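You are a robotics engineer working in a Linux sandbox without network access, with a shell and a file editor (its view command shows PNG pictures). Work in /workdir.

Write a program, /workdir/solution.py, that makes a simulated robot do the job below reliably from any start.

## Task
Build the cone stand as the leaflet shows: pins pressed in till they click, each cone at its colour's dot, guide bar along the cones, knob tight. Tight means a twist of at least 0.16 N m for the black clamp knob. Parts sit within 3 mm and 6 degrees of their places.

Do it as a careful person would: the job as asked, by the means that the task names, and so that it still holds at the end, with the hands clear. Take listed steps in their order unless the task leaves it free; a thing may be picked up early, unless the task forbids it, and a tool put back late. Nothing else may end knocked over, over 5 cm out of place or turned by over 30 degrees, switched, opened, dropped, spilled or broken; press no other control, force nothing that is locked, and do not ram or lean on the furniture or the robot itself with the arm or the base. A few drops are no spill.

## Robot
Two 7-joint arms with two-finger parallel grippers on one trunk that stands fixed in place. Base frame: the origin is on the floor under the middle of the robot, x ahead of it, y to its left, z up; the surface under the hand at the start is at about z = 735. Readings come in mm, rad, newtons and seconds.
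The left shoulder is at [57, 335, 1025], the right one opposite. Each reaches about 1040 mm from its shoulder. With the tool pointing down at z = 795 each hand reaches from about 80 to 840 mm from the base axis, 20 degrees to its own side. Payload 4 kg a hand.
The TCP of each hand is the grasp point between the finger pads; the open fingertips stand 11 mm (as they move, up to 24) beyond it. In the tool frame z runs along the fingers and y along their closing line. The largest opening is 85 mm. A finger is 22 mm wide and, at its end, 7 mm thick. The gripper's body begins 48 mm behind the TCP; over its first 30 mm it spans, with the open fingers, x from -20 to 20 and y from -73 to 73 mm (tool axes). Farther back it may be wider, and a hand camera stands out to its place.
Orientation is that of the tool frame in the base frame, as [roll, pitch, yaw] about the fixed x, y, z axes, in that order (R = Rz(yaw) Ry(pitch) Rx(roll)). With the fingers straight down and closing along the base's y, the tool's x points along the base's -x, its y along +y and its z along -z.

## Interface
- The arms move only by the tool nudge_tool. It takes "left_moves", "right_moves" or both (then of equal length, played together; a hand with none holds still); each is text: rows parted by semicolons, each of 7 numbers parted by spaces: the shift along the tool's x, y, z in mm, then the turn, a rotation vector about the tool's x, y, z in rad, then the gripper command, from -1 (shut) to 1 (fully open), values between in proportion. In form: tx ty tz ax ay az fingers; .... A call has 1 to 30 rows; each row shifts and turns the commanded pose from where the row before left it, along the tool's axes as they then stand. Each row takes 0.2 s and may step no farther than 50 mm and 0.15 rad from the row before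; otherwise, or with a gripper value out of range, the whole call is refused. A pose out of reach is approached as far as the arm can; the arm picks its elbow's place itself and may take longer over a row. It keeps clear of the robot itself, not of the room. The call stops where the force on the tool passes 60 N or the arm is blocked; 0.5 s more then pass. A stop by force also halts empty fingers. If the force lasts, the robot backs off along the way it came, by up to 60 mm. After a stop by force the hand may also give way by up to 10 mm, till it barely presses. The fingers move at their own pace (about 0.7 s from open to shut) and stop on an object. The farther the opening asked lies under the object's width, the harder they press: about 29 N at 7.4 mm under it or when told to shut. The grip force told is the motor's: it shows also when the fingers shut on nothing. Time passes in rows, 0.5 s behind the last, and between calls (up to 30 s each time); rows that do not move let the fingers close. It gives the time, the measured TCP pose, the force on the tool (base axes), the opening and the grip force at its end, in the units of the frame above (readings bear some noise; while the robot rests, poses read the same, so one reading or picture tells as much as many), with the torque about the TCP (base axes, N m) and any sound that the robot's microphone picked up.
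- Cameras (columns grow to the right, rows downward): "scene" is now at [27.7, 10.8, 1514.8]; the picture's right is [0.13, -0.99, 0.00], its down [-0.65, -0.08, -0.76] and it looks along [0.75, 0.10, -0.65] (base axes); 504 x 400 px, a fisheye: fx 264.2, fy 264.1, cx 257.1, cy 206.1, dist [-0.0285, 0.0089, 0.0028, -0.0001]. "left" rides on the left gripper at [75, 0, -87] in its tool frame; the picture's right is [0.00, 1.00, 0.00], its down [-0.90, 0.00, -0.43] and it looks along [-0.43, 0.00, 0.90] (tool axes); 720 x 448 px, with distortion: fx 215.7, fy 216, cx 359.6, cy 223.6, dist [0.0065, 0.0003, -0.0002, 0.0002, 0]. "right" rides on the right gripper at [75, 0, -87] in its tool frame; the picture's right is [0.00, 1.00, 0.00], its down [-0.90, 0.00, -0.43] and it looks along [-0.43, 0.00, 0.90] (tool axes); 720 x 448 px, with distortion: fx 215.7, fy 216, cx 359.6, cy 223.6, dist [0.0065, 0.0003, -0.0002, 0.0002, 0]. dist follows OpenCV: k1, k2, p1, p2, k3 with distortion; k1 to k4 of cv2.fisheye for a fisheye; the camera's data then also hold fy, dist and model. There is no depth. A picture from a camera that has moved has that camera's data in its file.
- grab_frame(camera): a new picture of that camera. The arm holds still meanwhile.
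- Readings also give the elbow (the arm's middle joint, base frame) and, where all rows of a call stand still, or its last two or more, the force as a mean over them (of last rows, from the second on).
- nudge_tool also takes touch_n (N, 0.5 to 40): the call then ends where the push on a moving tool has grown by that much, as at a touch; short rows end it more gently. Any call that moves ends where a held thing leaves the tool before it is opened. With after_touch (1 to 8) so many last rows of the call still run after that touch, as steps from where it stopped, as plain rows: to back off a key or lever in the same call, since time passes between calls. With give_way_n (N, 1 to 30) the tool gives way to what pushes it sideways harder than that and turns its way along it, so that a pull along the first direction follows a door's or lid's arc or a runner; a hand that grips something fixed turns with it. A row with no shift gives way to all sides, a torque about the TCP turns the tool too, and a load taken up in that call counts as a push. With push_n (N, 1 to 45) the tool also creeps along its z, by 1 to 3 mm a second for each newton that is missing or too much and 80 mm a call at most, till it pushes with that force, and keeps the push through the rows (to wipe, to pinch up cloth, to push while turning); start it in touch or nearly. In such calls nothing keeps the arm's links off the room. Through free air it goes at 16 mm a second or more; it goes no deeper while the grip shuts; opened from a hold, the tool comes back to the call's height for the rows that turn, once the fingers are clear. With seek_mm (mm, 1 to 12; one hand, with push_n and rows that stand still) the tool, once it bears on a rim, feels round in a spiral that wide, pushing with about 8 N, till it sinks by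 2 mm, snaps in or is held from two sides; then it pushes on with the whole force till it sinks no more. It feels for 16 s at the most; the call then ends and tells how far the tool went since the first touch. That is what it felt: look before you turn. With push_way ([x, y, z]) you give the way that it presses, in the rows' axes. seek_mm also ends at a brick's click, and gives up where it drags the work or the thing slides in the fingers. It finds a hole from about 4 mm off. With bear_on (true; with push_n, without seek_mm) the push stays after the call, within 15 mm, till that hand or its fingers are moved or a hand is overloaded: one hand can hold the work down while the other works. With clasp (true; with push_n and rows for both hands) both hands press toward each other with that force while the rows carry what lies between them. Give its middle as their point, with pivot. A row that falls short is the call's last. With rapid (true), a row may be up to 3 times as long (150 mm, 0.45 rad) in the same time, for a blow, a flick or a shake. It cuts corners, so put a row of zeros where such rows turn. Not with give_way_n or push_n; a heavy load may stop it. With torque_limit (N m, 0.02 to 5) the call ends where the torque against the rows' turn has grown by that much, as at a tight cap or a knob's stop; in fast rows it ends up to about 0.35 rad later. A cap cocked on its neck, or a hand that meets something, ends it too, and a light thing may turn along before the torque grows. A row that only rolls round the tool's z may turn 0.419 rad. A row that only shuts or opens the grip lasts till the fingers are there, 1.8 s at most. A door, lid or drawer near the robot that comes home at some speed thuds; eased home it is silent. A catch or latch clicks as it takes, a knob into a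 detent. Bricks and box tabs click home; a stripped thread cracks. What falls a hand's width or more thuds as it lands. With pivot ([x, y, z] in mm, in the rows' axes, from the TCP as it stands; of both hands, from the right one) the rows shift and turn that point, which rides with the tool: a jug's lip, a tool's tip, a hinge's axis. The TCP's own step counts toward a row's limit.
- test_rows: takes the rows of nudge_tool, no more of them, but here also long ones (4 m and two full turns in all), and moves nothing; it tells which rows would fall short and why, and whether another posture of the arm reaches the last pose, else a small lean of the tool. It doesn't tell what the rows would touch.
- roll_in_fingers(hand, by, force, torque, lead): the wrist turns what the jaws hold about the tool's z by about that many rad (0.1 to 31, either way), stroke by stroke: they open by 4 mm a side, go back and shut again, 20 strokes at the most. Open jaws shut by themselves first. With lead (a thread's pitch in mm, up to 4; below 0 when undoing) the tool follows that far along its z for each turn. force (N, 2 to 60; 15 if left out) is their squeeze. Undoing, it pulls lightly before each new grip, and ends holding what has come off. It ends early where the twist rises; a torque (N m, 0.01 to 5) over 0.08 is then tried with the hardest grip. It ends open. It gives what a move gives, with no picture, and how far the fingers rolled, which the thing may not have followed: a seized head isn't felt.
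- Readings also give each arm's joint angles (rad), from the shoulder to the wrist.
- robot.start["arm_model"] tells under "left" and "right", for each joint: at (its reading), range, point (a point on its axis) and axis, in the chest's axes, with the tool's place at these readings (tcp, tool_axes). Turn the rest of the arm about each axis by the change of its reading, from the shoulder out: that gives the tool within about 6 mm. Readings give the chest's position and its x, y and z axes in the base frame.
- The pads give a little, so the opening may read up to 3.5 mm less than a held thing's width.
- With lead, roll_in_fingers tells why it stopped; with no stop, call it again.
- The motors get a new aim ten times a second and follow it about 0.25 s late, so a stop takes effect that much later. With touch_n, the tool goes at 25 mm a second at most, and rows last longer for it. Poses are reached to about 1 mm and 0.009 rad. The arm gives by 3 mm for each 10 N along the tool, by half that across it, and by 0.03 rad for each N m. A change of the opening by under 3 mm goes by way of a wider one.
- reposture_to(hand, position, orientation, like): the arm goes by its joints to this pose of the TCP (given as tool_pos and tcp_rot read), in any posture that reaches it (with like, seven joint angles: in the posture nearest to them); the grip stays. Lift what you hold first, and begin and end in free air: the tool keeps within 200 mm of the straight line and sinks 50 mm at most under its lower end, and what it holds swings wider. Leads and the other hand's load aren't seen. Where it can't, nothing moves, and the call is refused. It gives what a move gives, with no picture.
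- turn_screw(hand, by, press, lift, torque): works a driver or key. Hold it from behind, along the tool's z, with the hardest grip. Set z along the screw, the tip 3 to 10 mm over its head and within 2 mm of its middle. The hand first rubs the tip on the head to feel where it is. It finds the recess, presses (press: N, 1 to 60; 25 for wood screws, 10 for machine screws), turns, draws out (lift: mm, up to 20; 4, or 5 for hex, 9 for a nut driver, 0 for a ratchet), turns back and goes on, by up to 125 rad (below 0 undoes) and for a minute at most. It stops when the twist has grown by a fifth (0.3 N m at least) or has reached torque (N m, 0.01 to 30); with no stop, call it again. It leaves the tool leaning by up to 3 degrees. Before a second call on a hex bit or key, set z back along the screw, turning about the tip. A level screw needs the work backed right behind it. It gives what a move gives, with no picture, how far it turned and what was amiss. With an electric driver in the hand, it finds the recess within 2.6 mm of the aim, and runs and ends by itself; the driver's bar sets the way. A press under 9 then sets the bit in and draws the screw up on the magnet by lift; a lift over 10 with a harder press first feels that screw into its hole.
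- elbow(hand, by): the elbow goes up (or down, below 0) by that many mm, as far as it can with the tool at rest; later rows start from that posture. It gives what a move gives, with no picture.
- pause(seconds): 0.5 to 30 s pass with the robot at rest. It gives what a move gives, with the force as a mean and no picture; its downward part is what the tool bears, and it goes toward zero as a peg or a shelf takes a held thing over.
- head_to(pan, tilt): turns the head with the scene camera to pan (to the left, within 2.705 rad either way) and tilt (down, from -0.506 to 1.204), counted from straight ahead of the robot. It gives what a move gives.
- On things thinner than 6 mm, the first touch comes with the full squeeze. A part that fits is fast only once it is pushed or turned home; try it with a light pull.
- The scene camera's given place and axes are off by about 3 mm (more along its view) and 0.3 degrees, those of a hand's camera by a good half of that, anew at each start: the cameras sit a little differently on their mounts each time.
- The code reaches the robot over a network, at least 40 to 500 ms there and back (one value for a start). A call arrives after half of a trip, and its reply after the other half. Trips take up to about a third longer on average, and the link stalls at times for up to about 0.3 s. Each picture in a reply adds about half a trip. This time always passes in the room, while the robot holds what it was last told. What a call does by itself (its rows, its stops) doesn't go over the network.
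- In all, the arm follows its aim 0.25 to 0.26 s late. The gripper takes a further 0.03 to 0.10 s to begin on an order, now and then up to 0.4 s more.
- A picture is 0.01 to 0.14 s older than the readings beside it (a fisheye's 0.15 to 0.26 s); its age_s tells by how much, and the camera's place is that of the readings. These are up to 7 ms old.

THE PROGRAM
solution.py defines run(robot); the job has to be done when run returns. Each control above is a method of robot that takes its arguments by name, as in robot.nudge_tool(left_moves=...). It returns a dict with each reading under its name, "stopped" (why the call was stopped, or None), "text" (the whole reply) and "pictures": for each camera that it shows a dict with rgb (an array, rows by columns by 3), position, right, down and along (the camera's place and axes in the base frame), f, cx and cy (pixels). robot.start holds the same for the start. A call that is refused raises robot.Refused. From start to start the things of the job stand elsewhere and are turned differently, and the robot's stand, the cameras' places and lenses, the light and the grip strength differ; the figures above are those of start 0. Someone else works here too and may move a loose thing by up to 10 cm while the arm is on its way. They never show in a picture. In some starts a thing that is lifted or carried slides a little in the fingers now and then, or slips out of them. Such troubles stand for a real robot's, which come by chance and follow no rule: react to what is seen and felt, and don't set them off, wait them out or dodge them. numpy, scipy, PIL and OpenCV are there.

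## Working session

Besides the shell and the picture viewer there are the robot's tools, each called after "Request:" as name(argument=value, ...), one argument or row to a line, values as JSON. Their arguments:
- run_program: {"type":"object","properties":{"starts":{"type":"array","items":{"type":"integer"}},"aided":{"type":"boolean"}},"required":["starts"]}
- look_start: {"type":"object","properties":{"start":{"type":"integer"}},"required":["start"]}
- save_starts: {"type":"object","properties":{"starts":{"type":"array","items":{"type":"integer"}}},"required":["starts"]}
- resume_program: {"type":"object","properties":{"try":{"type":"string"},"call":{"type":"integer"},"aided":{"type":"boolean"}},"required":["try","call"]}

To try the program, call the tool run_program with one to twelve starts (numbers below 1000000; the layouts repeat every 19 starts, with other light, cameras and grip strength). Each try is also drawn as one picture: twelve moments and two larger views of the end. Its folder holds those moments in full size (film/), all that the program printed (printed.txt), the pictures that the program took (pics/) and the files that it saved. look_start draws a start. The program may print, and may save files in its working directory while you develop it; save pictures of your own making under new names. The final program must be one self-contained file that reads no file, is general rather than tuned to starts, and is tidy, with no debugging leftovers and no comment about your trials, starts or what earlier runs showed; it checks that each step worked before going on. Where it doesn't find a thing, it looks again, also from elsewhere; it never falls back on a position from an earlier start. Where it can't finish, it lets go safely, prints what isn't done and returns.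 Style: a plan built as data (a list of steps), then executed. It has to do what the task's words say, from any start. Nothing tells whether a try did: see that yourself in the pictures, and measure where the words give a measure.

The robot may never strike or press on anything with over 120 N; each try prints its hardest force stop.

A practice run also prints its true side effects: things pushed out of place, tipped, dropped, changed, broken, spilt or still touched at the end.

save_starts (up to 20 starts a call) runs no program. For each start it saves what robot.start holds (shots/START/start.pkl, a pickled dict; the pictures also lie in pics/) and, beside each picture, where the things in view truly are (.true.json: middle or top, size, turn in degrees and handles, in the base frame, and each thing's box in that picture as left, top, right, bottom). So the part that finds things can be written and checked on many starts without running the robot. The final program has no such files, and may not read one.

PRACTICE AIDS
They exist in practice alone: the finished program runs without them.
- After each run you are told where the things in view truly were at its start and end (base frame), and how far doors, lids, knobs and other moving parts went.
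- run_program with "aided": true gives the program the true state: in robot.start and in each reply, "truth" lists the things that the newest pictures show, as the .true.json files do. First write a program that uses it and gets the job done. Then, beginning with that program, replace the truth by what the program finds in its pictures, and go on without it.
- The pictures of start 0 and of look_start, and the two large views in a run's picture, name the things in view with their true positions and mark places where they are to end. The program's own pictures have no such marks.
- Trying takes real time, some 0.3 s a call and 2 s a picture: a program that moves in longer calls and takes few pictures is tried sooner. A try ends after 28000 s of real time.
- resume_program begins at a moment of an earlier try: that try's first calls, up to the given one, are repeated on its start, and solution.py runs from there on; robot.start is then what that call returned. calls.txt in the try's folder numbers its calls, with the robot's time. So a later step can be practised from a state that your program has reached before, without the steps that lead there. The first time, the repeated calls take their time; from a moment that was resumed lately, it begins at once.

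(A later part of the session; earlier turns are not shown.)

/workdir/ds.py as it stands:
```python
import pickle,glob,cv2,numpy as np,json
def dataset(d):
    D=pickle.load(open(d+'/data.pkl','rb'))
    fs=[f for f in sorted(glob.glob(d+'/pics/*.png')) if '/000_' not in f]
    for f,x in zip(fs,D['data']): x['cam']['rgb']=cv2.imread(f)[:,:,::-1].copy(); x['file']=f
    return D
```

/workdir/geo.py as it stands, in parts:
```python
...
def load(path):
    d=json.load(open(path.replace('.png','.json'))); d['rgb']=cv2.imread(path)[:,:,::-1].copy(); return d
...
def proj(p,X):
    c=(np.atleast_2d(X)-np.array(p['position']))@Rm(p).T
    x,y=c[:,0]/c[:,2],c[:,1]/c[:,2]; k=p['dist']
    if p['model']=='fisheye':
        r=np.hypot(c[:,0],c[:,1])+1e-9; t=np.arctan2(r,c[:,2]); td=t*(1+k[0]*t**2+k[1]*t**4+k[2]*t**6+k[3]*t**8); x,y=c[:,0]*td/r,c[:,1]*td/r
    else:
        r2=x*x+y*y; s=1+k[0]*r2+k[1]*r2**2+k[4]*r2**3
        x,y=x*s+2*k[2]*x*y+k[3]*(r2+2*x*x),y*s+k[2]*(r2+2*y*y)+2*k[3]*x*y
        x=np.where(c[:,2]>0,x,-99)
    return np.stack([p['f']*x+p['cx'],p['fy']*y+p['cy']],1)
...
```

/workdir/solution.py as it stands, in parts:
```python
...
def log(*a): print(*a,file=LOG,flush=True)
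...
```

View /workdir/tmp/a.png

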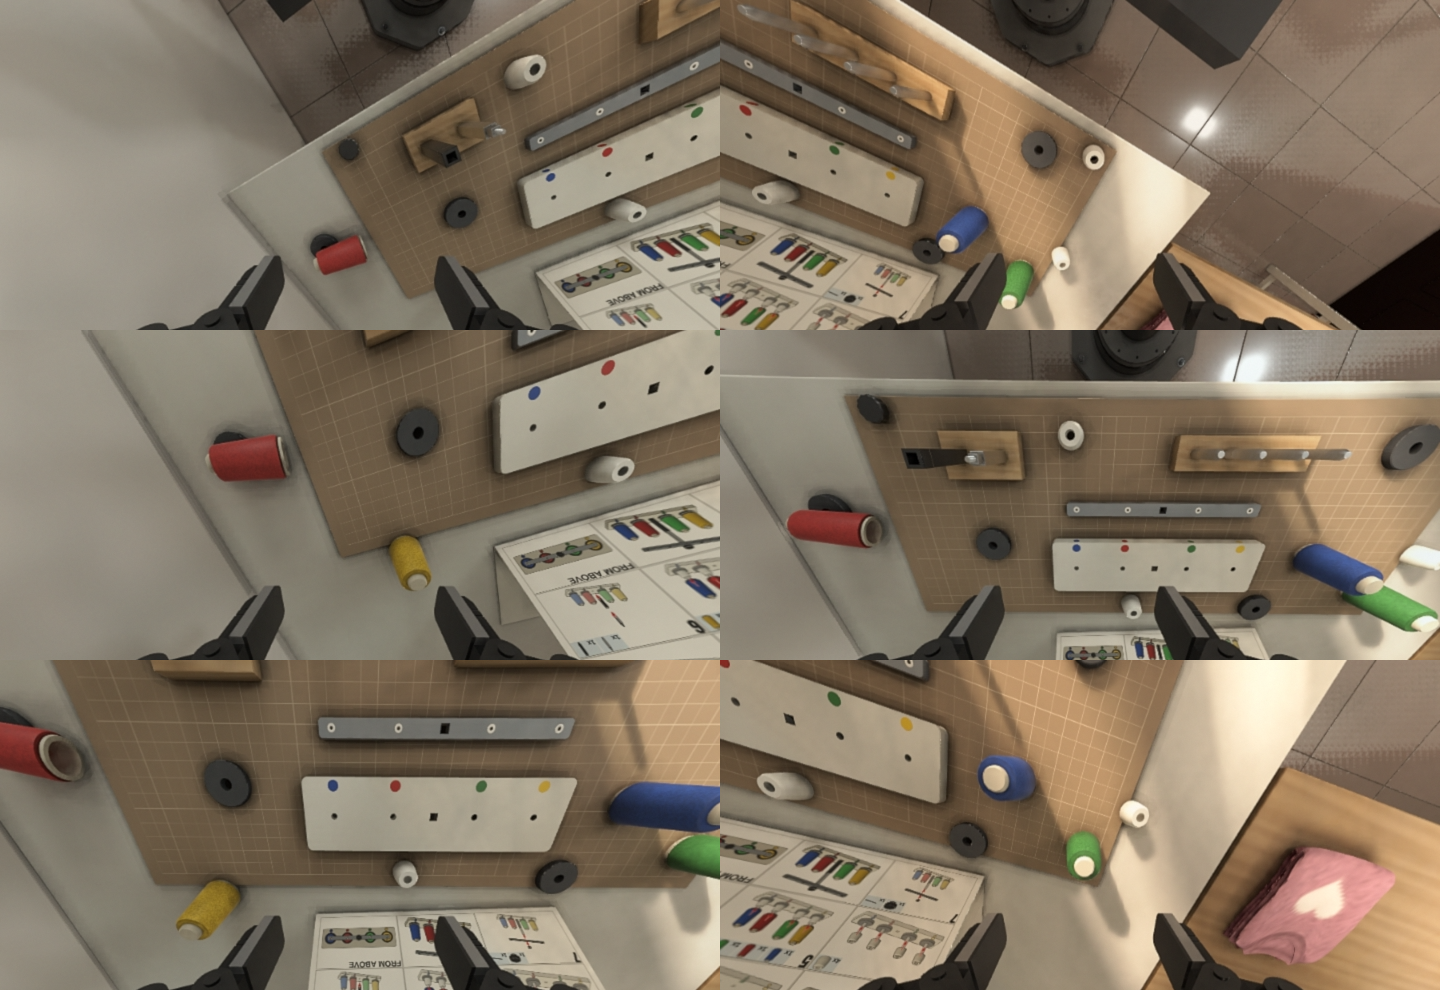

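```bash
cd /workdir
mkdir -p src; cat > src/a_geometry.py <<'E'
"""Builds the overlock cone stand as its leaflet shows.

The parts are found by fitting their outlines to pictures of the hand cameras.
PLAN lists the steps; each is carried out, checked, and repeated if need be.
Lengths are in mm, angles in rad, forces in N. A pose is a 4 x 4 matrix.
"""
from dataclasses import dataclass, field
from functools import lru_cache
from itertools import product

import cv2
import numpy as np
from numpy.linalg import inv, norm
from scipy.spatial.transform import Rotation

# ---------------------------------------------------------------- geometry

X, Y, Z = np.eye(3)
DEG = np.pi / 180


def shift(x=0.0, y=0.0, z=0.0):
    pose = np.eye(4)
    pose[:3, 3] = x, y, z
    return pose


def turn(vector):
    pose = np.eye(4)
    pose[:3, :3] = cv2.Rodrigues(np.asarray(vector, float))[0]
    return pose


def turn_vector(pose):
    return Rotation.from_matrix(pose[:3, :3]).as_rotvec()


def apply(pose, points):
    return np.asarray(points) @ pose[:3, :3].T + pose[:3, 3]


def about(point, motion):
    """The motion, made about the given point instead of the origin."""
    return shift(*point) @ motion @ shift(*-np.asarray(point))


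def unit(vectors):
    return vectors / (norm(vectors, axis=-1, keepdims=True) + 1e-12)


def angle_between(a, b):
    return float(np.arccos(np.clip(unit(a) @ unit(b), -1, 1)))


def wrapped(angle, period=2 * np.pi):
    return (angle + period / 2) % period - period / 2


def heading(pose):
    return float(np.arctan2(pose[1, 0], pose[0, 0]))


def tilt(pose):
    return angle_between(pose[:3, 2], Z)


# An edge is a row of six numbers: a point and the direction of the line there.

def line(a, b, inset=0.0):
    a, b = np.array(a, float), np.array(b, float)
    length, way = norm(b - a) - 2 * inset, unit(b - a)
    count = max(2, int(1.6 * np.sqrt(length)))
    steps = inset + length * (np.arange(count) + 0.5) / count
    return np.hstack([a + steps[:, None] * way, np.tile(way, (count, 1))])


def ring(radius, z, x=0.0, y=0.0):
    angles = np.linspace(0, 2 * np.pi, 4 * int(1 + 1.9 * np.sqrt(radius)), endpoint=False)
    c, s = np.cos(angles), np.sin(angles)
    return np.column_stack([x + radius * c, y + radius * s, z + 0 * c, -s, c, 0 * c])


def corners(length, width, z, x=0.0):
    return [(x + i * length / 2, j * width / 2, z) for i, j in ((1, 1), (-1, 1), (-1, -1), (1, -1))]


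def rectangle(length, width, z, x=0.0):
    c = corners(length, width, z, x)
    return np.vstack([line(c[i - 1], c[i], 0.07 * width) for i in range(4)])


def beyond(*gaps):
    """Signed distance from a solid, given how far a point is past each pair of its faces."""
    gaps = np.array(gaps)
    return norm(np.maximum(gaps, 0), axis=0) + np.minimum(gaps.max(axis=0), 0)


class Round:
    """A cylinder or a cut cone on the z axis."""

    def __init__(self, r0, r1, z0, z1):
        self.radii, self.ends = (r0, r1), (z0, z1)
        self.edges = np.vstack([ring(r0, z0), ring(r1, z1)])

    def distance(self, q):
        z = q[..., 2]
        return beyond(np.hypot(q[..., 0], q[..., 1]) - np.interp(z, self.ends, self.radii),
                      np.maximum(self.ends[0] - z, z - self.ends[1]))

    def flanks(self, eye):
        """The two lines in which the side turns away from the eye."""
        (r0, r1), (z0, z1) = self.radii, self.ends
        cosine = (r0 + (r1 - r0) * (eye[2] - z0) / (z1 - z0)) / (np.hypot(*eye[:2]) + 1e-9)
        if abs(cosine) >= 1:
            return []
        angles = np.arctan2(eye[1], eye[0]) + np.arccos(cosine) * np.array([-1, 1])
        return [line((r0 * c, r0 * s, z0), (r1 * c, r1 * s, z1))
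                for c, s in zip(np.cos(angles), np.sin(angles))]


class Block:
    """A box on the z axis."""

    def __init__(self, length, width, z0, z1):
        self.half, self.ends = (length / 2, width / 2), (z0, z1)
        posts = map(line, corners(length, width, z0), corners(length, width, z1))
        self.edges = np.vstack([rectangle(length, width, z1), rectangle(length, width, z0), *posts])

    def distance(self, q):
        z = q[..., 2]
        return beyond(abs(q[..., 0]) - self.half[0], abs(q[..., 1]) - self.half[1],
                      np.maximum(self.ends[0] - z, z - self.ends[1]))

    def flanks(self, eye):
        return []


class Shape:
    """Solids stacked on one axis, with the holes and prints that show on them.

    Rims at the heights in `soft` are rounded or lie in shadow: they give no sharp line.
    """

    SIGHT = np.array([0.8, 1.6, 3, 5, 8, 12, 17, 23, 30, 40, 52, 66, 82, 100])

    def __init__(self, solids, marks=(), soft=()):
        self.solids = solids
        rims = np.vstack([solid.edges for solid in solids])
        self.points = rims[:, :3]
        self.edges = np.vstack([rims[~np.isin(rims[:, 2], soft)], *marks])
        self.height = self.points[:, 2].max()
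        self.middle = Z * self.height / 2
        self.radius = norm(self.points - self.middle, axis=1).max()

    def distance(self, q):
        return np.min([solid.distance(q) for solid in self.solids], axis=0)

    def outline(self, pose, eye):
        """Points and directions of the lines that an eye sees of the shape."""
        eye = apply(inv(pose), eye)
        edges = np.vstack([self.edges] + [f for solid in self.solids for f in solid.flanks(eye)])
        rays = edges[:, None, :3] + unit(eye - edges[:, None, :3]) * self.SIGHT[:, None]
        edges = edges[self.distance(rays).min(axis=1) > -0.12]
        return apply(pose, edges[:, :3]), edges[:, 3:] @ pose[:3, :3].T


E
cat > src/b_parts.py <<'E'
# ---------------------------------------------------------------- the kit

TABLE_Z = 735.0
MAT_LENGTH, MAT_WIDTH, MAT_HEIGHT = 870.0, 380.0, 6.0
PIN_PLACES = (-135, -55, 55, 135)
DOT_OFFSET = -38
RACK_PLACES = (-69, -23, 23, 69)
HOLDER_PLACES = (-27, 27)
LEAFLET_LEAN = 30 * DEG
HUES = {"red": (0, 14), "yellow": (45, 14), "green": (115, 45), "blue": (228, 35)}


@dataclass(eq=False)
class Kind:
    """What is known of a part beforehand. Its origin is the middle of its foot."""
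    shape: Shape
    sides: int = 0             # turns about its axis that look alike; 0 if it is round
    tone: str = ""             # "dark", "light" or a colour
    rests: tuple = (0,)        # tilts, in degrees, in which it can lie on a table
    width: float = 0.0         # between the fingers
    hold: float = 0.0          # height on its axis at which it is gripped
    depth: float = 0.0         # how far the fingertips reach past that point


def cone_kind(colour):
    solids = [Round(24, 24, 0, 4), Round(27.5, 21.3, 4, 85), Round(21.3, 18, 85, 88),
              Round(12.5, 11.3, 88, 96)]
    return Kind(Shape(solids, [ring(19.5, 0)]), 0, colour, (0, 94), 48.5, 58, 9)


def leaflet_lines():
    rows = [line((-203, -1, z), (203, -1, z)) for z in (7, 92, 177)]
    return rows + [line((x, -1, 7), (x, -1, 262)) for x in (-68, 68)]


KINDS = {
    "mat": Kind(Shape([Block(MAT_LENGTH, MAT_WIDTH, 0, MAT_HEIGHT)], soft=[0]), 2),
    "leaflet": Kind(Shape([Block(420, 2, 0, 297)], leaflet_lines()), 1),
    "base": Kind(Shape([Block(350, 96, 0, 20)],
                       [rectangle(10.7, 10.7, 20)] + [ring(4.25, 20, x) for x in PIN_PLACES]
                       + [ring(7, 20, x, DOT_OFFSET) for x in PIN_PLACES], soft=[0]), 1, "light"),
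    "rack": Kind(Shape([Block(180, 44, 0, 22)], soft=[0]), 2),
    "holder": Kind(Shape([Block(104, 60, 0, 22)], soft=[0]), 2),
    "pin": Kind(Shape([Round(4, 4, 0, 14), Round(6, 6, 14, 68), Round(6, 4, 68, 74)], soft=[68]),
                0, "", (90,), 12, 60, 10),
    "pad": Kind(Shape([Round(28, 27.7, 0, 12)], [ring(7.25, 12), ring(7.25, 0)]),
                0, "dark", (0,), 56, 7, 5),
    "insert": Kind(Shape([Round(17.5, 17.5, 0, 7), Round(17.5, 13.4, 7, 34)],
                         [ring(6.5, 34), ring(6.5, 0)], soft=[7]),
                   0, "light", (0, 98, 180), 35, 15, 12),
    "lower mast": Kind(Shape([Block(10, 10, 0, 13), Block(18, 18, 13, 108)],
                             [rectangle(10.7, 10.7, 108)]), 4, "dark", (90,), 18, 92, 11),
    "upper mast": Kind(Shape([Block(10, 10, 0, 13), Block(14, 14, 13, 88), Block(10, 10, 88, 99.5),
                              Round(3, 3, 99.5, 112)]), 4, "", (90,), 14, 72, 11),
    "bar": Kind(Shape([Block(300, 20, 0, 12)],
                      [rectangle(10.7, 10.7, 12)] + [ring(4.5, 12, x) for x in PIN_PLACES],
                      soft=[0]), 2, "", (0,), 20, 7, 5),
    "knob": Kind(Shape([Round(8, 8, 0, 6), Round(15.3, 15, 6, 17)]),
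                 0, "dark", (0, 180), 30.5, 11, 8),
    **{colour + " cone": cone_kind(colour) for colour in HUES},
}


@dataclass(eq=False)
class Thing:
    """One object in the room, and where it is believed to be (None if that isn't known)."""
    name: str
    pose: np.ndarray = None
    views: list = field(default_factory=list)    # pictures of it since it last moved
    seat: np.ndarray = None                      # its pose on the base, once it is built in

    @property
    def kind(self):
        return KINDS[self.name]

    @property
    def shape(self):
        return self.kind.shape

    @property
    def middle(self):
        return apply(self.pose, self.shape.middle)

    def distance(self, points):
        return self.shape.distance(apply(inv(self.pose), points))


# ---------------------------------------------------------------- the gripper

FULL_OPENING = 85.0
CAMERA_PLACE = np.array([75.0, 0.0, -87.0])
CAMERA_MOUNT = shift(*CAMERA_PLACE) @ turn(Z * 90 * DEG) @ turn(X * -25.5 * DEG)


def fingertip(opening):
    """How far the fingertips stand beyond the TCP."""
    return 11 + 0.935 * (np.sqrt(57.1 ** 2 - (opening / 2 - 4.9) ** 2) - 43)


def gripper_prisms(opening):
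    """Fingers, links and palm in the tool frame, each as (x from, x to, corners in y and z)."""
    y, z = opening / 2, fingertip(opening)
    finger = [(y, z), (y + 7, z), (y + 17, z - 27), (y + 17, z - 38), (y, z - 38)]
    links = [(y + 1, z - 38), (y + 16, z - 37), (y + 31, z - 48), (68, -88), (6, -80)]
    prisms = [(-half, half, np.array(outline) * (side, 1))
              for half, outline in ((11, finger), (19, links)) for side in (-1, 1)]
    return prisms + [(-37, 37, np.array([(-32, -62), (32, -62), (43, -88), (-43, -88)]))]


@lru_cache(maxsize=None)
def gripper_points(opening):
    """Points on the outside of the hand, with its camera and wrist, in the tool frame."""
    camera = (50, 100, np.array([(-63, -78), (63, -78), (63, -125), (-63, -125)]))
    points = [ring(48, z)[::3, :3] for z in range(-100, -380, -30)]
    for x0, x1, outline in gripper_prisms(opening) + [camera]:
        pitch = 5.5 if x1 < 15 else 11
        for a, b in zip(outline, np.roll(outline, 1, axis=0)):
            points.append([(x, *yz) for x in np.linspace(x0, x1, int((x1 - x0) / pitch) + 1)
                           for yz in np.linspace(a, b, int(norm(b - a) / pitch) + 1, endpoint=False)])
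    return np.vstack(points)


E
cat > src/c_vision.py <<'E'
# ---------------------------------------------------------------- pictures


def sample(image, pixels):
    """The image between its pixels; zero outside."""
    grid = pixels.reshape(pixels.shape[0], -1, 2).astype(np.float32)
    return cv2.remap(image, grid, None, cv2.INTER_LINEAR).reshape(pixels.shape[:-1] + image.shape[2:])


def edge_field(image, floor):
    """For each pixel, cos and sin of twice the angle of the edge's normal, faded where it is weak."""
    gx = cv2.Scharr(image, cv2.CV_32F, 1, 0, scale=1 / 32)
    gy = cv2.Scharr(image, cv2.CV_32F, 0, 1, scale=1 / 32)
    add = np.ones((1, 3))
    xx, yy, xy = (cv2.transform(a * b, add) for a, b in ((gx, gx), (gy, gy), (gx, gy)))
    return np.dstack([xx - yy, 2 * xy]) / (xx + yy + floor ** 2)[..., None]


def doubled(normals):
    c, s = normals[..., 0], normals[..., 1]
    return np.stack([c * c - s * s, 2 * c * s], axis=-1)


def given_pose(picture):
    pose = shift(*picture["position"])
    axes = np.column_stack([picture[axis] for axis in ("right", "down", "along")])
    pose[:3, :3] = Rotation.from_matrix(axes).as_matrix()
    return pose


class Camera:
    """How a hand camera really sits, compared with what its pictures say."""

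    def __init__(self, picture, tcp):
        self.offset = tcp - (given_pose(picture) @ inv(CAMERA_MOUNT))[:3, 3]
        self.error = np.eye(4)


class View:
    """One picture of a hand camera."""

    def __init__(self, picture, camera, opening):
        self.camera = camera
        self.given = shift(*camera.offset) @ given_pose(picture)
        self.tool = self.given @ inv(CAMERA_MOUNT)
        self.focal = np.array([picture["f"], picture.get("fy", picture["f"])])
        self.centre = np.array([picture["cx"], picture["cy"]])
        self.distortion = [float(k) for k in picture.get("dist", [0] * 5)]
        self.rgb = np.ascontiguousarray(picture["rgb"], np.uint8)
        self.clear = np.zeros(self.rgb.shape[:2], np.uint8)
        self.clear[3:-3, 3:-3] = 255
        for x0, x1, outline in gripper_prisms(opening):
            self.cover(apply(self.tool, [(x, *yz) for x in (x0, x1) for yz in outline]))

    @property
    def pose(self):
        return self.given @ self.camera.error

    @property
    def eye(self):
        return self.pose[:3, 3]

    def project(self, points):
        q = apply(inv(self.pose).astype(points.dtype), points)
        depth = np.maximum(q[..., 2], 1)
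        x, y = np.clip(q[..., 0] / depth, -4, 4), np.clip(q[..., 1] / depth, -4, 4)
        k1, k2, p1, p2, k3 = self.distortion
        r = x * x + y * y
        gain = 1 + r * (k1 + r * (k2 + r * k3)) + 2 * p1 * y + 2 * p2 * x
        return np.stack([x * gain + p2 * r, y * gain + p1 * r], axis=-1) * self.focal + self.centre

    def cover(self, points):
        """Leave out the part of the picture that these points span."""
        hull = cv2.convexHull(self.project(points).astype(np.int32))
        cv2.fillConvexPoly(self.clear, hull, 0)
        cv2.polylines(self.clear, [hull], True, 0, 9)

    def shows(self, pixels):
        return sample(self.clear, pixels) == 255

    def unhidden(self, points, others):
        """Which points have none of the other things between them and the camera."""
        free = np.ones(len(points), bool)
        rays = points[:, None] + unit(self.eye - points)[:, None] * np.arange(3, 200, 6)[:, None]
        for other in others:
            near = norm(rays[:, ::4] - other.middle, axis=2).min(axis=1) < other.shape.radius + 12
            if near.any():
                free[near] &= other.distance(rays[near]).min(axis=1) > 0.3
        return free

    def outline(self, shape, pose, others=()):
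        """The points and directions of a shape's lines that show here, and their share of all."""
        points, ways = shape.outline(pose, self.eye)
        seen = self.shows(self.project(points))
        if seen.any():
            seen[seen] = self.unhidden(points[seen], others)
        return points[seen], ways[seen], seen.mean()

    def across(self, points, ways):
        """The pixels of line points, and the lines' normals in the picture."""
        pixels = self.project(points)
        return pixels, unit(self.project(points + 0.2 * ways) - pixels)[..., ::-1] * (1, -1)

    def agreement(self, points, ways):
        """For each line point, from -1 to 1, how well an edge of the picture runs along it."""
        pixels, normals = self.across(points, ways)
        return (sample(filtered(self)[1], pixels) * doubled(normals)).sum(axis=-1)

    def edges_near(self, points, ways, reach):
        """For each line point: pixels to the nearest clear edge, a weight, and pixels per mm of shift."""
        pixels, normals = self.across(points, ways)
        slopes = np.column_stack([((self.project(points + 0.1 * axis) - pixels) * normals).sum(axis=1)
                                  for axis in (X, Y, Z)]) / 0.1
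        span = np.clip(reach * np.median(norm(slopes, axis=1)), 1.5, 25)
        steps = np.arange(-np.ceil(span) - 1, np.ceil(span) + 1.1, 0.5)
        track = pixels[:, None] + normals[:, None] * steps[:, None]
        along = normals[:, None, ::-1] * (1, -1)
        profile = sum(sample(filtered(self)[0], track + k * along) for k in (-1, 0, 1)) / 3
        rise = norm(profile[:, 2:] - profile[:, :-2], axis=2)
        before, here, after = rise[:, :-2], rise[:, 1:-1], rise[:, 2:]
        merit = (here >= before) * (here > after) * np.sqrt(here) * np.exp(-(steps[2:-2] / span) ** 2)
        best = np.arange(len(points)), merit.argmax(axis=1)
        before, here, after = before[best], here[best], after[best]
        between = np.clip(0.25 * (after - before) / (2 * here - before - after + 1e-9), -0.25, 0.25)
        weights = (merit[best] > 0) * here ** 2 / (here ** 2 + 0.05 ** 2)
        return steps[2:-2][best[1]] + between, weights, slopes


@lru_cache(maxsize=24)
def filtered(view):
    """A view's smoothed log picture and its edge field."""
    image = np.log(cv2.GaussianBlur(view.rgb.astype(np.float32), (0, 0), 0.7) + 25)
    return image, edge_field(image, 0.035)


def has_colour(rgb, colour, saturation=None):
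    """Which pixels have the colour of that thread."""
    hsv = cv2.cvtColor(np.float32(rgb).reshape(-1, 1, 3), cv2.COLOR_RGB2HSV).reshape(np.shape(rgb))
    hue, spread = HUES[colour]
    least = saturation or (0.58 if colour in ("red", "yellow") else 0.3)
    return (abs(wrapped(hsv[..., 0] - hue, 360)) < spread) & (hsv[..., 1] > least) & (hsv[..., 2] > 25)


# ---------------------------------------------------------------- fitting outlines


def freedom(shifts=(), turns=()):
    """The motions that a fit may make, each of about the size that is expected."""
    return np.array([[*v, 0, 0, 0] for v in shifts] + [[0, 0, 0, *v] for v in turns], float).T


SLIDING = freedom([10 * X, 10 * Y], [0.2 * Z])
FREE = freedom([10 * X, 10 * Y, 6 * Z], [0.2 * X, 0.2 * Y, 0.2 * Z])


def motion(vector):
    return shift(*vector[:3]) @ turn(vector[3:])


def robust_step(slopes, offsets, weights, made, scale):
    """Least squares that plays down stray edges and keeps the sum of all steps near zero."""
    step = np.zeros(len(made))
    for width in (4 * scale, 2 * scale, scale, scale):
        weighted = slopes.T * (weights / (1 + ((offsets - slopes @ step) / width) ** 2) ** 2)
        step = np.linalg.solve(weighted @ slopes + np.eye(len(made)), weighted @ offsets - made)
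    return step


def fit(shape, pose, views, moves, others=(), reaches=(5, 3, 2, 1), pivot=None):
    """The pose near the given one in which the shape's lines lie on the pictures' edges."""
    pivot = shape.middle if pivot is None else pivot
    made = np.zeros(moves.shape[1])
    for reach in reaches:
        centre, rows = apply(pose, pivot), []
        for view in views:
            points, ways, _ = view.outline(shape, pose, others)
            if len(points) >= 6:
                offsets, weights, slopes = view.edges_near(points, ways, reach)
                slopes = np.hstack([slopes, np.cross(points - centre, slopes)]) @ moves
                rows.append((slopes, offsets, weights))
        if not rows:
            break
        step = robust_step(*map(np.concatenate, zip(*rows)), made, 0.6 + 0.25 * reach)
        made += step
        pose = about(centre, motion(moves @ step)) @ pose
    return pose


def calibrate(camera, shape, pose, views, others):
    """Set the camera's mounting error from views of one level thing; gives that thing's pose."""
    moves = freedom([10 * X, 10 * Y, 5 * Z], [0.2 * Z])
    play = freedom(2 * np.eye(3), 0.004 * np.eye(3))
    made = np.zeros(10)
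    for reach in (7, 5, 4, 3, 2, 1, 1):
        centre, rows = apply(pose, shape.middle), []
        for view in views:
            points, ways, _ = view.outline(shape, pose, others)
            if len(points) >= 6:
                offsets, weights, slopes = view.edges_near(points, ways, reach)
                axes = view.pose[:3, :3]
                of_thing = np.hstack([slopes, np.cross(points - centre, slopes)]) @ moves
                of_camera = -np.hstack([slopes @ axes, np.cross(points - view.eye, slopes) @ axes]) @ play
                rows.append((np.hstack([of_thing, of_camera]), offsets, weights))
        step = robust_step(*map(np.concatenate, zip(*rows)), made, 0.5 * reach)
        made += step
        pose = about(centre, motion(moves @ step[:4])) @ pose
        camera.error = camera.error @ motion(play @ step[4:])
    return pose


def match(shape, pose, views, others=()):
    """How well the pictures show the shape in that pose: near 1 if it is there, near 0 if not."""
    votes = [np.zeros(8)]
    for view in views:
        points, ways, _ = view.outline(shape, pose, others)
        if len(points):
            votes.append(view.agreement(points, ways))
    return float(np.concatenate(votes).mean())


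def best_views(views, shape, pose, count=4):
    """The views that show most of a shape, from nearest."""
    points, middle = apply(pose, shape.points), apply(pose, shape.middle)
    worth = {view: view.shows(view.project(points)).mean() / norm(view.eye - middle) for view in views}
    return sorted((view for view in views if worth[view] > 0), key=worth.get, reverse=True)[:count]


def tone_fits(kind, pose, views, others):
    """Whether the inside of the outline is as dark, as light or as coloured as the part."""
    if not kind.tone:
        return True
    skin = kind.shape.middle + 0.7 * (kind.shape.points - kind.shape.middle)
    skin, inside, around = apply(pose, skin), [], []
    halo = apply(pose, kind.shape.middle) + ring(kind.shape.radius + 15, 0)[:, :3]
    for view in views:
        for points, colours in ((skin, inside), (halo, around)):
            pixels = view.project(points)
            colours.extend(sample(view.rgb, pixels)[view.shows(pixels) & view.unhidden(points, others)])
    if not inside or not around:
        return False
    if kind.tone in HUES:
        return has_colour(np.array(inside), kind.tone).mean() > 0.3
    colour = np.median(inside, axis=0)
    contrast = colour.mean() / np.median(around, axis=0).mean()
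    if np.ptp(colour) > 0.36 * colour.max() + 4:
        return False
    return contrast < 0.85 if kind.tone == "dark" else contrast > 0.75


class Search:
    """Proposes poses for a part from several views of one stretch of the table."""

    def __init__(self, views, low, high, cell):
        self.views, self.low, self.cell = views, np.array(low[:2], float), cell
        self.grid = np.stack(np.meshgrid(np.arange(low[0], high[0], cell),
                                         np.arange(low[1], high[1], cell), [0.0]), -1)[:, :, 0]
        self.levels = {}

    def from_above(self, z):
        """For each view, where it shows the level plane at z, and how much that counts."""
        plane = np.float32(self.grid + Z * z)
        for view in self.views:
            pixels = view.project(plane)
            ray = plane - np.float32(view.eye)
            steepness = ray[..., 2] ** 2 / (ray * ray).sum(axis=2)
            yield view, pixels, view.shows(pixels) * steepness ** 2

    def level(self, z):
        """The edges on which the views agree at that height."""
        if z not in self.levels:
            total, weights = 0, 0.15
            for view, pixels, weight in self.from_above(z):
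                total += edge_field(sample(filtered(view)[0], pixels), 0.04) * weight[..., None]
                weights += weight
            self.levels[z] = cv2.split(cv2.GaussianBlur(total / weights[..., None], (0, 0), 0.7))
        return self.levels[z]

    def peaks(self, score, count, apart):
        size = 2 * int(apart / self.cell) + 1
        rows, columns = np.nonzero((score == cv2.dilate(score, np.ones((size, size)))) & (score > 0))
        order = np.argsort(-score[rows, columns])[:count]
        return list(zip(rows[order], columns[order]))

    def by_outline(self, shape, poses, count, allowed):
        """The best places for a shape that has one of the given poses but for a level shift."""
        height, width = self.grid.shape[:2]
        best, which = np.zeros((height, width), np.float32), np.zeros((height, width), int)
        for index, pose in enumerate(poses):
            points, ways = shape.outline(pose, apply(pose, shape.middle) + 2000 * Z)
            level = abs(ways[:, 2]) < 0.5
            points, normals = points[level], doubled(unit(ways[level, 1::-1] * (1, -1)))
            score = np.zeros_like(best)
            for point, normal in zip(points, normals):
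                i, j = np.rint(point[1::-1] / self.cell).astype(int)
                if abs(i) < height and abs(j) < width:
                    target = score[max(-i, 0):height - max(i, 0), max(-j, 0):width - max(j, 0)]
                    for part, factor in zip(self.level(4 * round(point[2] / 4)), normal):
                        source = part[max(i, 0):height + min(i, 0), max(j, 0):width + min(j, 0)]
                        cv2.scaleAdd(source, factor / len(points), target, target)
            which[score > best] = index
            np.maximum(best, score, best)
        return [shift(*self.grid[at]) @ poses[which[at]]
                for at in self.peaks(best * allowed(self.grid), count, 7)]

    def by_colour(self, colour, z, count, allowed):
        """Points at that height where the views agree on a patch of the colour."""
        total, weights = 0, 0.15
        for view, pixels, weight in self.from_above(z):
            total += has_colour(sample(view.rgb, pixels), colour) * np.sqrt(weight)
            weights += np.sqrt(weight)
        score = cv2.GaussianBlur(np.float32(total / weights) ** 2, (0, 0), 15 / self.cell)
        return [self.grid[at] + Z * z for at in self.peaks((score - 0.1) * allowed(self.grid), count, 40)]


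def resting(kind, degrees, floor, step=None):
    """Poses of a part that rests with that tilt on a level floor, its middle over the origin."""
    pose = turn(Y * degrees * DEG) @ shift(*-kind.shape.middle)
    pose = shift(z=floor - apply(pose, kind.shape.points)[:, 2].min()) @ pose
    sides = kind.sides if degrees % 180 == 0 else 1
    if sides == 0:
        return [pose]
    step = step or min(12 * DEG, 4 / kind.shape.radius)
    return [turn(Z * angle) @ pose for angle in np.arange(0, 2 * np.pi / sides, step)]


E
cat > t1.py <<'E'
import time,sys
exec(''.join(open(f'src/{n}.py').read() for n in ['a_geometry','b_parts','c_vision']))
from ds import *
np.set_printoptions(precision=2,suppress=True,linewidth=200)
def getviews(d):
    D=dataset(d); cams={h:Camera(json.load(open(f'{d}/pics/000_{h}.json')),np.array(D['start'][h+'_tool_pos'])) for h in('left','right')}
    V=[]
    for x in D['data']:
        v=View(x['cam'],cams[x['hand']],85); v.tag=x['tag']; v.hand=x['hand']; V.append(v)
    return D,cams,V
def draw(v,things,s=2,box=None):
    im=v.rgb.copy(); im[v.clear==0]=im[v.clear==0]//2+np.uint8([0,0,70])
    im=cv2.resize(im,None,fx=s,fy=s,interpolation=cv2.INTER_CUBIC)
    for t in things:
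        p,w,_=v.outline(t.shape,t.pose,[o for o in things if o is not t and o.name not in('mat',)])
        if len(p):
            for u in (v.project(p)+.5)*s-.5: cv2.circle(im,(int(u[0]*8),int(u[1]*8)),7,(0,255,255),-1,cv2.LINE_AA,3)
    if box: im=im[int(box[1]*s):int(box[3]*s),int(box[0]*s):int(box[2]*s)]
    return im[:,:,::-1]
if __name__=='__main__':
  for d in sorted(glob.glob('runs/009*')):
    D,cams,V=getviews(d); S=[v for v in V if v.tag=='survey']; t0=time.time()
    s=Search(S,(150,-700),(900,700),3)
    k=KINDS['base']; out=[]
    for p in s.by_outline(k.shape,resting(k,0,741),4,lambda g:1):
        for q in (p,p@turn(Z*np.pi)):
            vs=best_views(S,k.shape,q); q=fit(k.shape,q,vs,SLIDING); out.append((match(k.shape,q,vs),q))
    out.sort(key=lambda x:-x[0]); p=out[0][1]
    tb=[t for t in D['truth'] if 'base' in t['name']][0]
    print(d,np.array([o[0] for o in out[:4]]),p[:3,3],heading(p)/DEG,tb['centre'],tb['yaw'],time.time()-t0)
    for h in cams:
        vs=[v for v in V if v.hand==h and v.tag!='close'][2:]
        q=calibrate(cams[h],k.shape,p,vs,()); print('   ',h,q[:3,3],round(heading(q)/DEG,2),cams[h].offset,cams[h].error[:3,3],turn_vector(cams[h].error)/DEG,np.array([match(k.shape,q,[v]) for v in vs]),np.array([norm(fit(k.shape,q,[v],SLIDING,reaches=(2,1))[:2,3]-q[:2,3]) for v in vs]))
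E
python3 t1.py
```

```text
runs/009_start20 [0.89 0.61 0.42 0.4 ] [ 669.38 -101.28  741.  ] -101.19150669138759 [671.0, -101.0, 751.0] -101.0 3.239215135574341
    left [ 670.71 -100.06  740.65] -101.13 [-0.24 -0.49  0.07] [ 1.42  1.43 -0.76] [ 0.01  0.04 -0.06] [0.85 0.9  0.9  0.9  0.89] [0.51 0.22 0.2  0.4  0.12]
    right [ 671.14 -100.8   741.28] -101.17 [-0.73  0.74 -0.82] [-0.21  0.75  2.09] [-0.07  0.18  0.04] [0.85 0.93 0.93 0.92 0.92] [0.05 0.02 0.1  0.35 0.26]
runs/009_start22 [0.81 0.54 0.39 0.39] [547.13 -21.97 741.  ] 93.59581643711387 [547.0, -23.0, 751.0] 94.0 3.2818429470062256
    left [547.24 -22.83 740.71] 93.58 [-0.57  0.    0.24] [-1.4  -0.81  0.61] [-0.03 -0.1  -0.07] [0.87 0.92 0.92 0.93 0.92] [0.31 0.22 0.21 0.12 0.11]
    right [547.34 -23.91 739.97] 93.52 [-0.66  0.74 -0.44] [0.52 1.51 0.68] [ 0.02 -0.08 -0.06] [0.83 0.89 0.9  0.92 0.92] [0.07 0.28 0.2  0.37 0.46]
runs/009_start23 [0.76 0.53 0.44 0.37] [ 639.62 -110.26  741.  ] -90.08068790833335 [640.0, -110.0, 751.0] -90.0 3.140678882598877
    left [ 640.96 -109.52  739.91] -89.88 [ 0.08  0.31 -0.02] [-0.02  1.47 -1.31] [ 0.07 -0.1  -0.13] [0.84 0.88 0.88 0.89 0.87] [0.38 0.1  0.19 0.38 0.51]
    right [ 640.21 -110.79  739.81] -89.98 [ 0.02  1.02 -0.58] [0.27 0.44 0.66] [-0.03 -0.01 -0.07] [0.88 0.9  0.93 0.94 0.93] [0.27 0.29 0.33 0.08 0.18]
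runs/009_start24 [0.84 0.56 0.4  0.38] [482.38  73.19 741.  ] 90.27343975298402 [482.0, 73.0, 751.0] 90.0 3.1926920413970947
    left [480.99  72.84 740.22] 90.15 [ 0.48 -0.22  0.27] [-0.39 -0.72 -1.45] [ 0.06 -0.05  0.01] [0.81 0.91 0.92 0.93 0.93] [0.4  0.31 0.38 0.16 0.15]
    right [482.56  72.7  740.3 ] 90.21 [ 0.01 -0.58 -0.51] [ 0.16  0.31 -0.93] [-0.   -0.13  0.09] [0.85 0.91 0.93 0.94 0.94] [0.12 0.15 0.26 0.2  0.02]
runs/009_start26 [0.84 0.57 0.45 0.39] [541.23  40.15 741.  ] -89.98344296511954 [540.0, 40.0, 751.0] -90.0 3.2378792762756348
    left [539.17  38.48 739.72] -89.96 [0.05 0.22 0.36] [-0.09 -0.3  -2.2 ] [ 0.22 -0.17 -0.01] [0.86 0.9  0.94 0.93 0.93] [0.48 0.31 0.1  0.08 0.3 ]
    right [539.89  39.27 742.48] -89.98 [ 0.46  0.84 -0.85] [ 0.07  0.07 -0.55] [-0.03  0.05 -0.07] [0.84 0.9  0.91 0.9  0.92] [0.38 0.09 0.44 0.49 0.83]
runs/009_start27 [0.77 0.51 0.37 0.36] [538.82  36.77 741.  ] -89.96274411668719 [540.0, 40.0, 751.0] -90.0 3.3284761905670166
    left [538.29  39.46 740.44] -89.78 [0.61 0.08 0.29] [-0.01 -2.03  3.94] [ 0.04  0.02 -0.14] [0.87 0.92 0.94 0.93 0.93] [0.08 0.12 0.16 0.28 0.27]
    right [539.38  39.18 741.12] -90.05 [ 0.69 -0.8  -0.92] [ 2.37  1.3  -0.78] [-0.16  0.11 -0.06] [0.84 0.87 0.89 0.91 0.89] [0.59 0.32 0.43 0.29 0.52]
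runs/009_start31 [0.84 0.57 0.4  0.39] [588.53 -60.32 741.  ] -89.96228916595341 [590.0, -60.0, 751.0] -90.0 3.182985305786133
    left [590.36 -59.81 739.19] -89.98 [ 0.31 -0.48  0.21] [ 0.59  1.75 -0.25] [-0.09 -0.08  0.07] [0.88 0.91 0.93 0.93 0.93] [0.3  0.28 0.12 0.14 0.11]
    right [590.45 -60.47 741.08] -90.2 [-0.46 -1.08 -0.77] [0.41 0.24 0.73] [-0.21  0.03  0.03] [0.89 0.91 0.93 0.94 0.93] [0.46 0.26 0.22 0.21 0.24]
runs/009_start35 [0.91 0.63 0.43 0.39] [589.14 -62.3  741.  ] -89.94723609724292 [590.0, -60.0, 751.0] -90.0 3.1737022399902344
    left [589.65 -59.63 740.9 ] -89.98 [ 0.25  0.01 -0.16] [1.73 0.8  0.9 ] [ 0.06  0.02 -0.01] [0.87 0.91 0.92 0.92 0.92] [0.09 0.26 0.33 0.18 0.27]
    right [589.45 -60.12 741.3 ] -90.1 [ 0.34 -0.65 -0.87] [ 1.99 -0.01  0.94] [-0.06  0.13  0.14] [0.85 0.9  0.91 0.91 0.92] [0.44 0.18 0.39 0.35 0.28]
```

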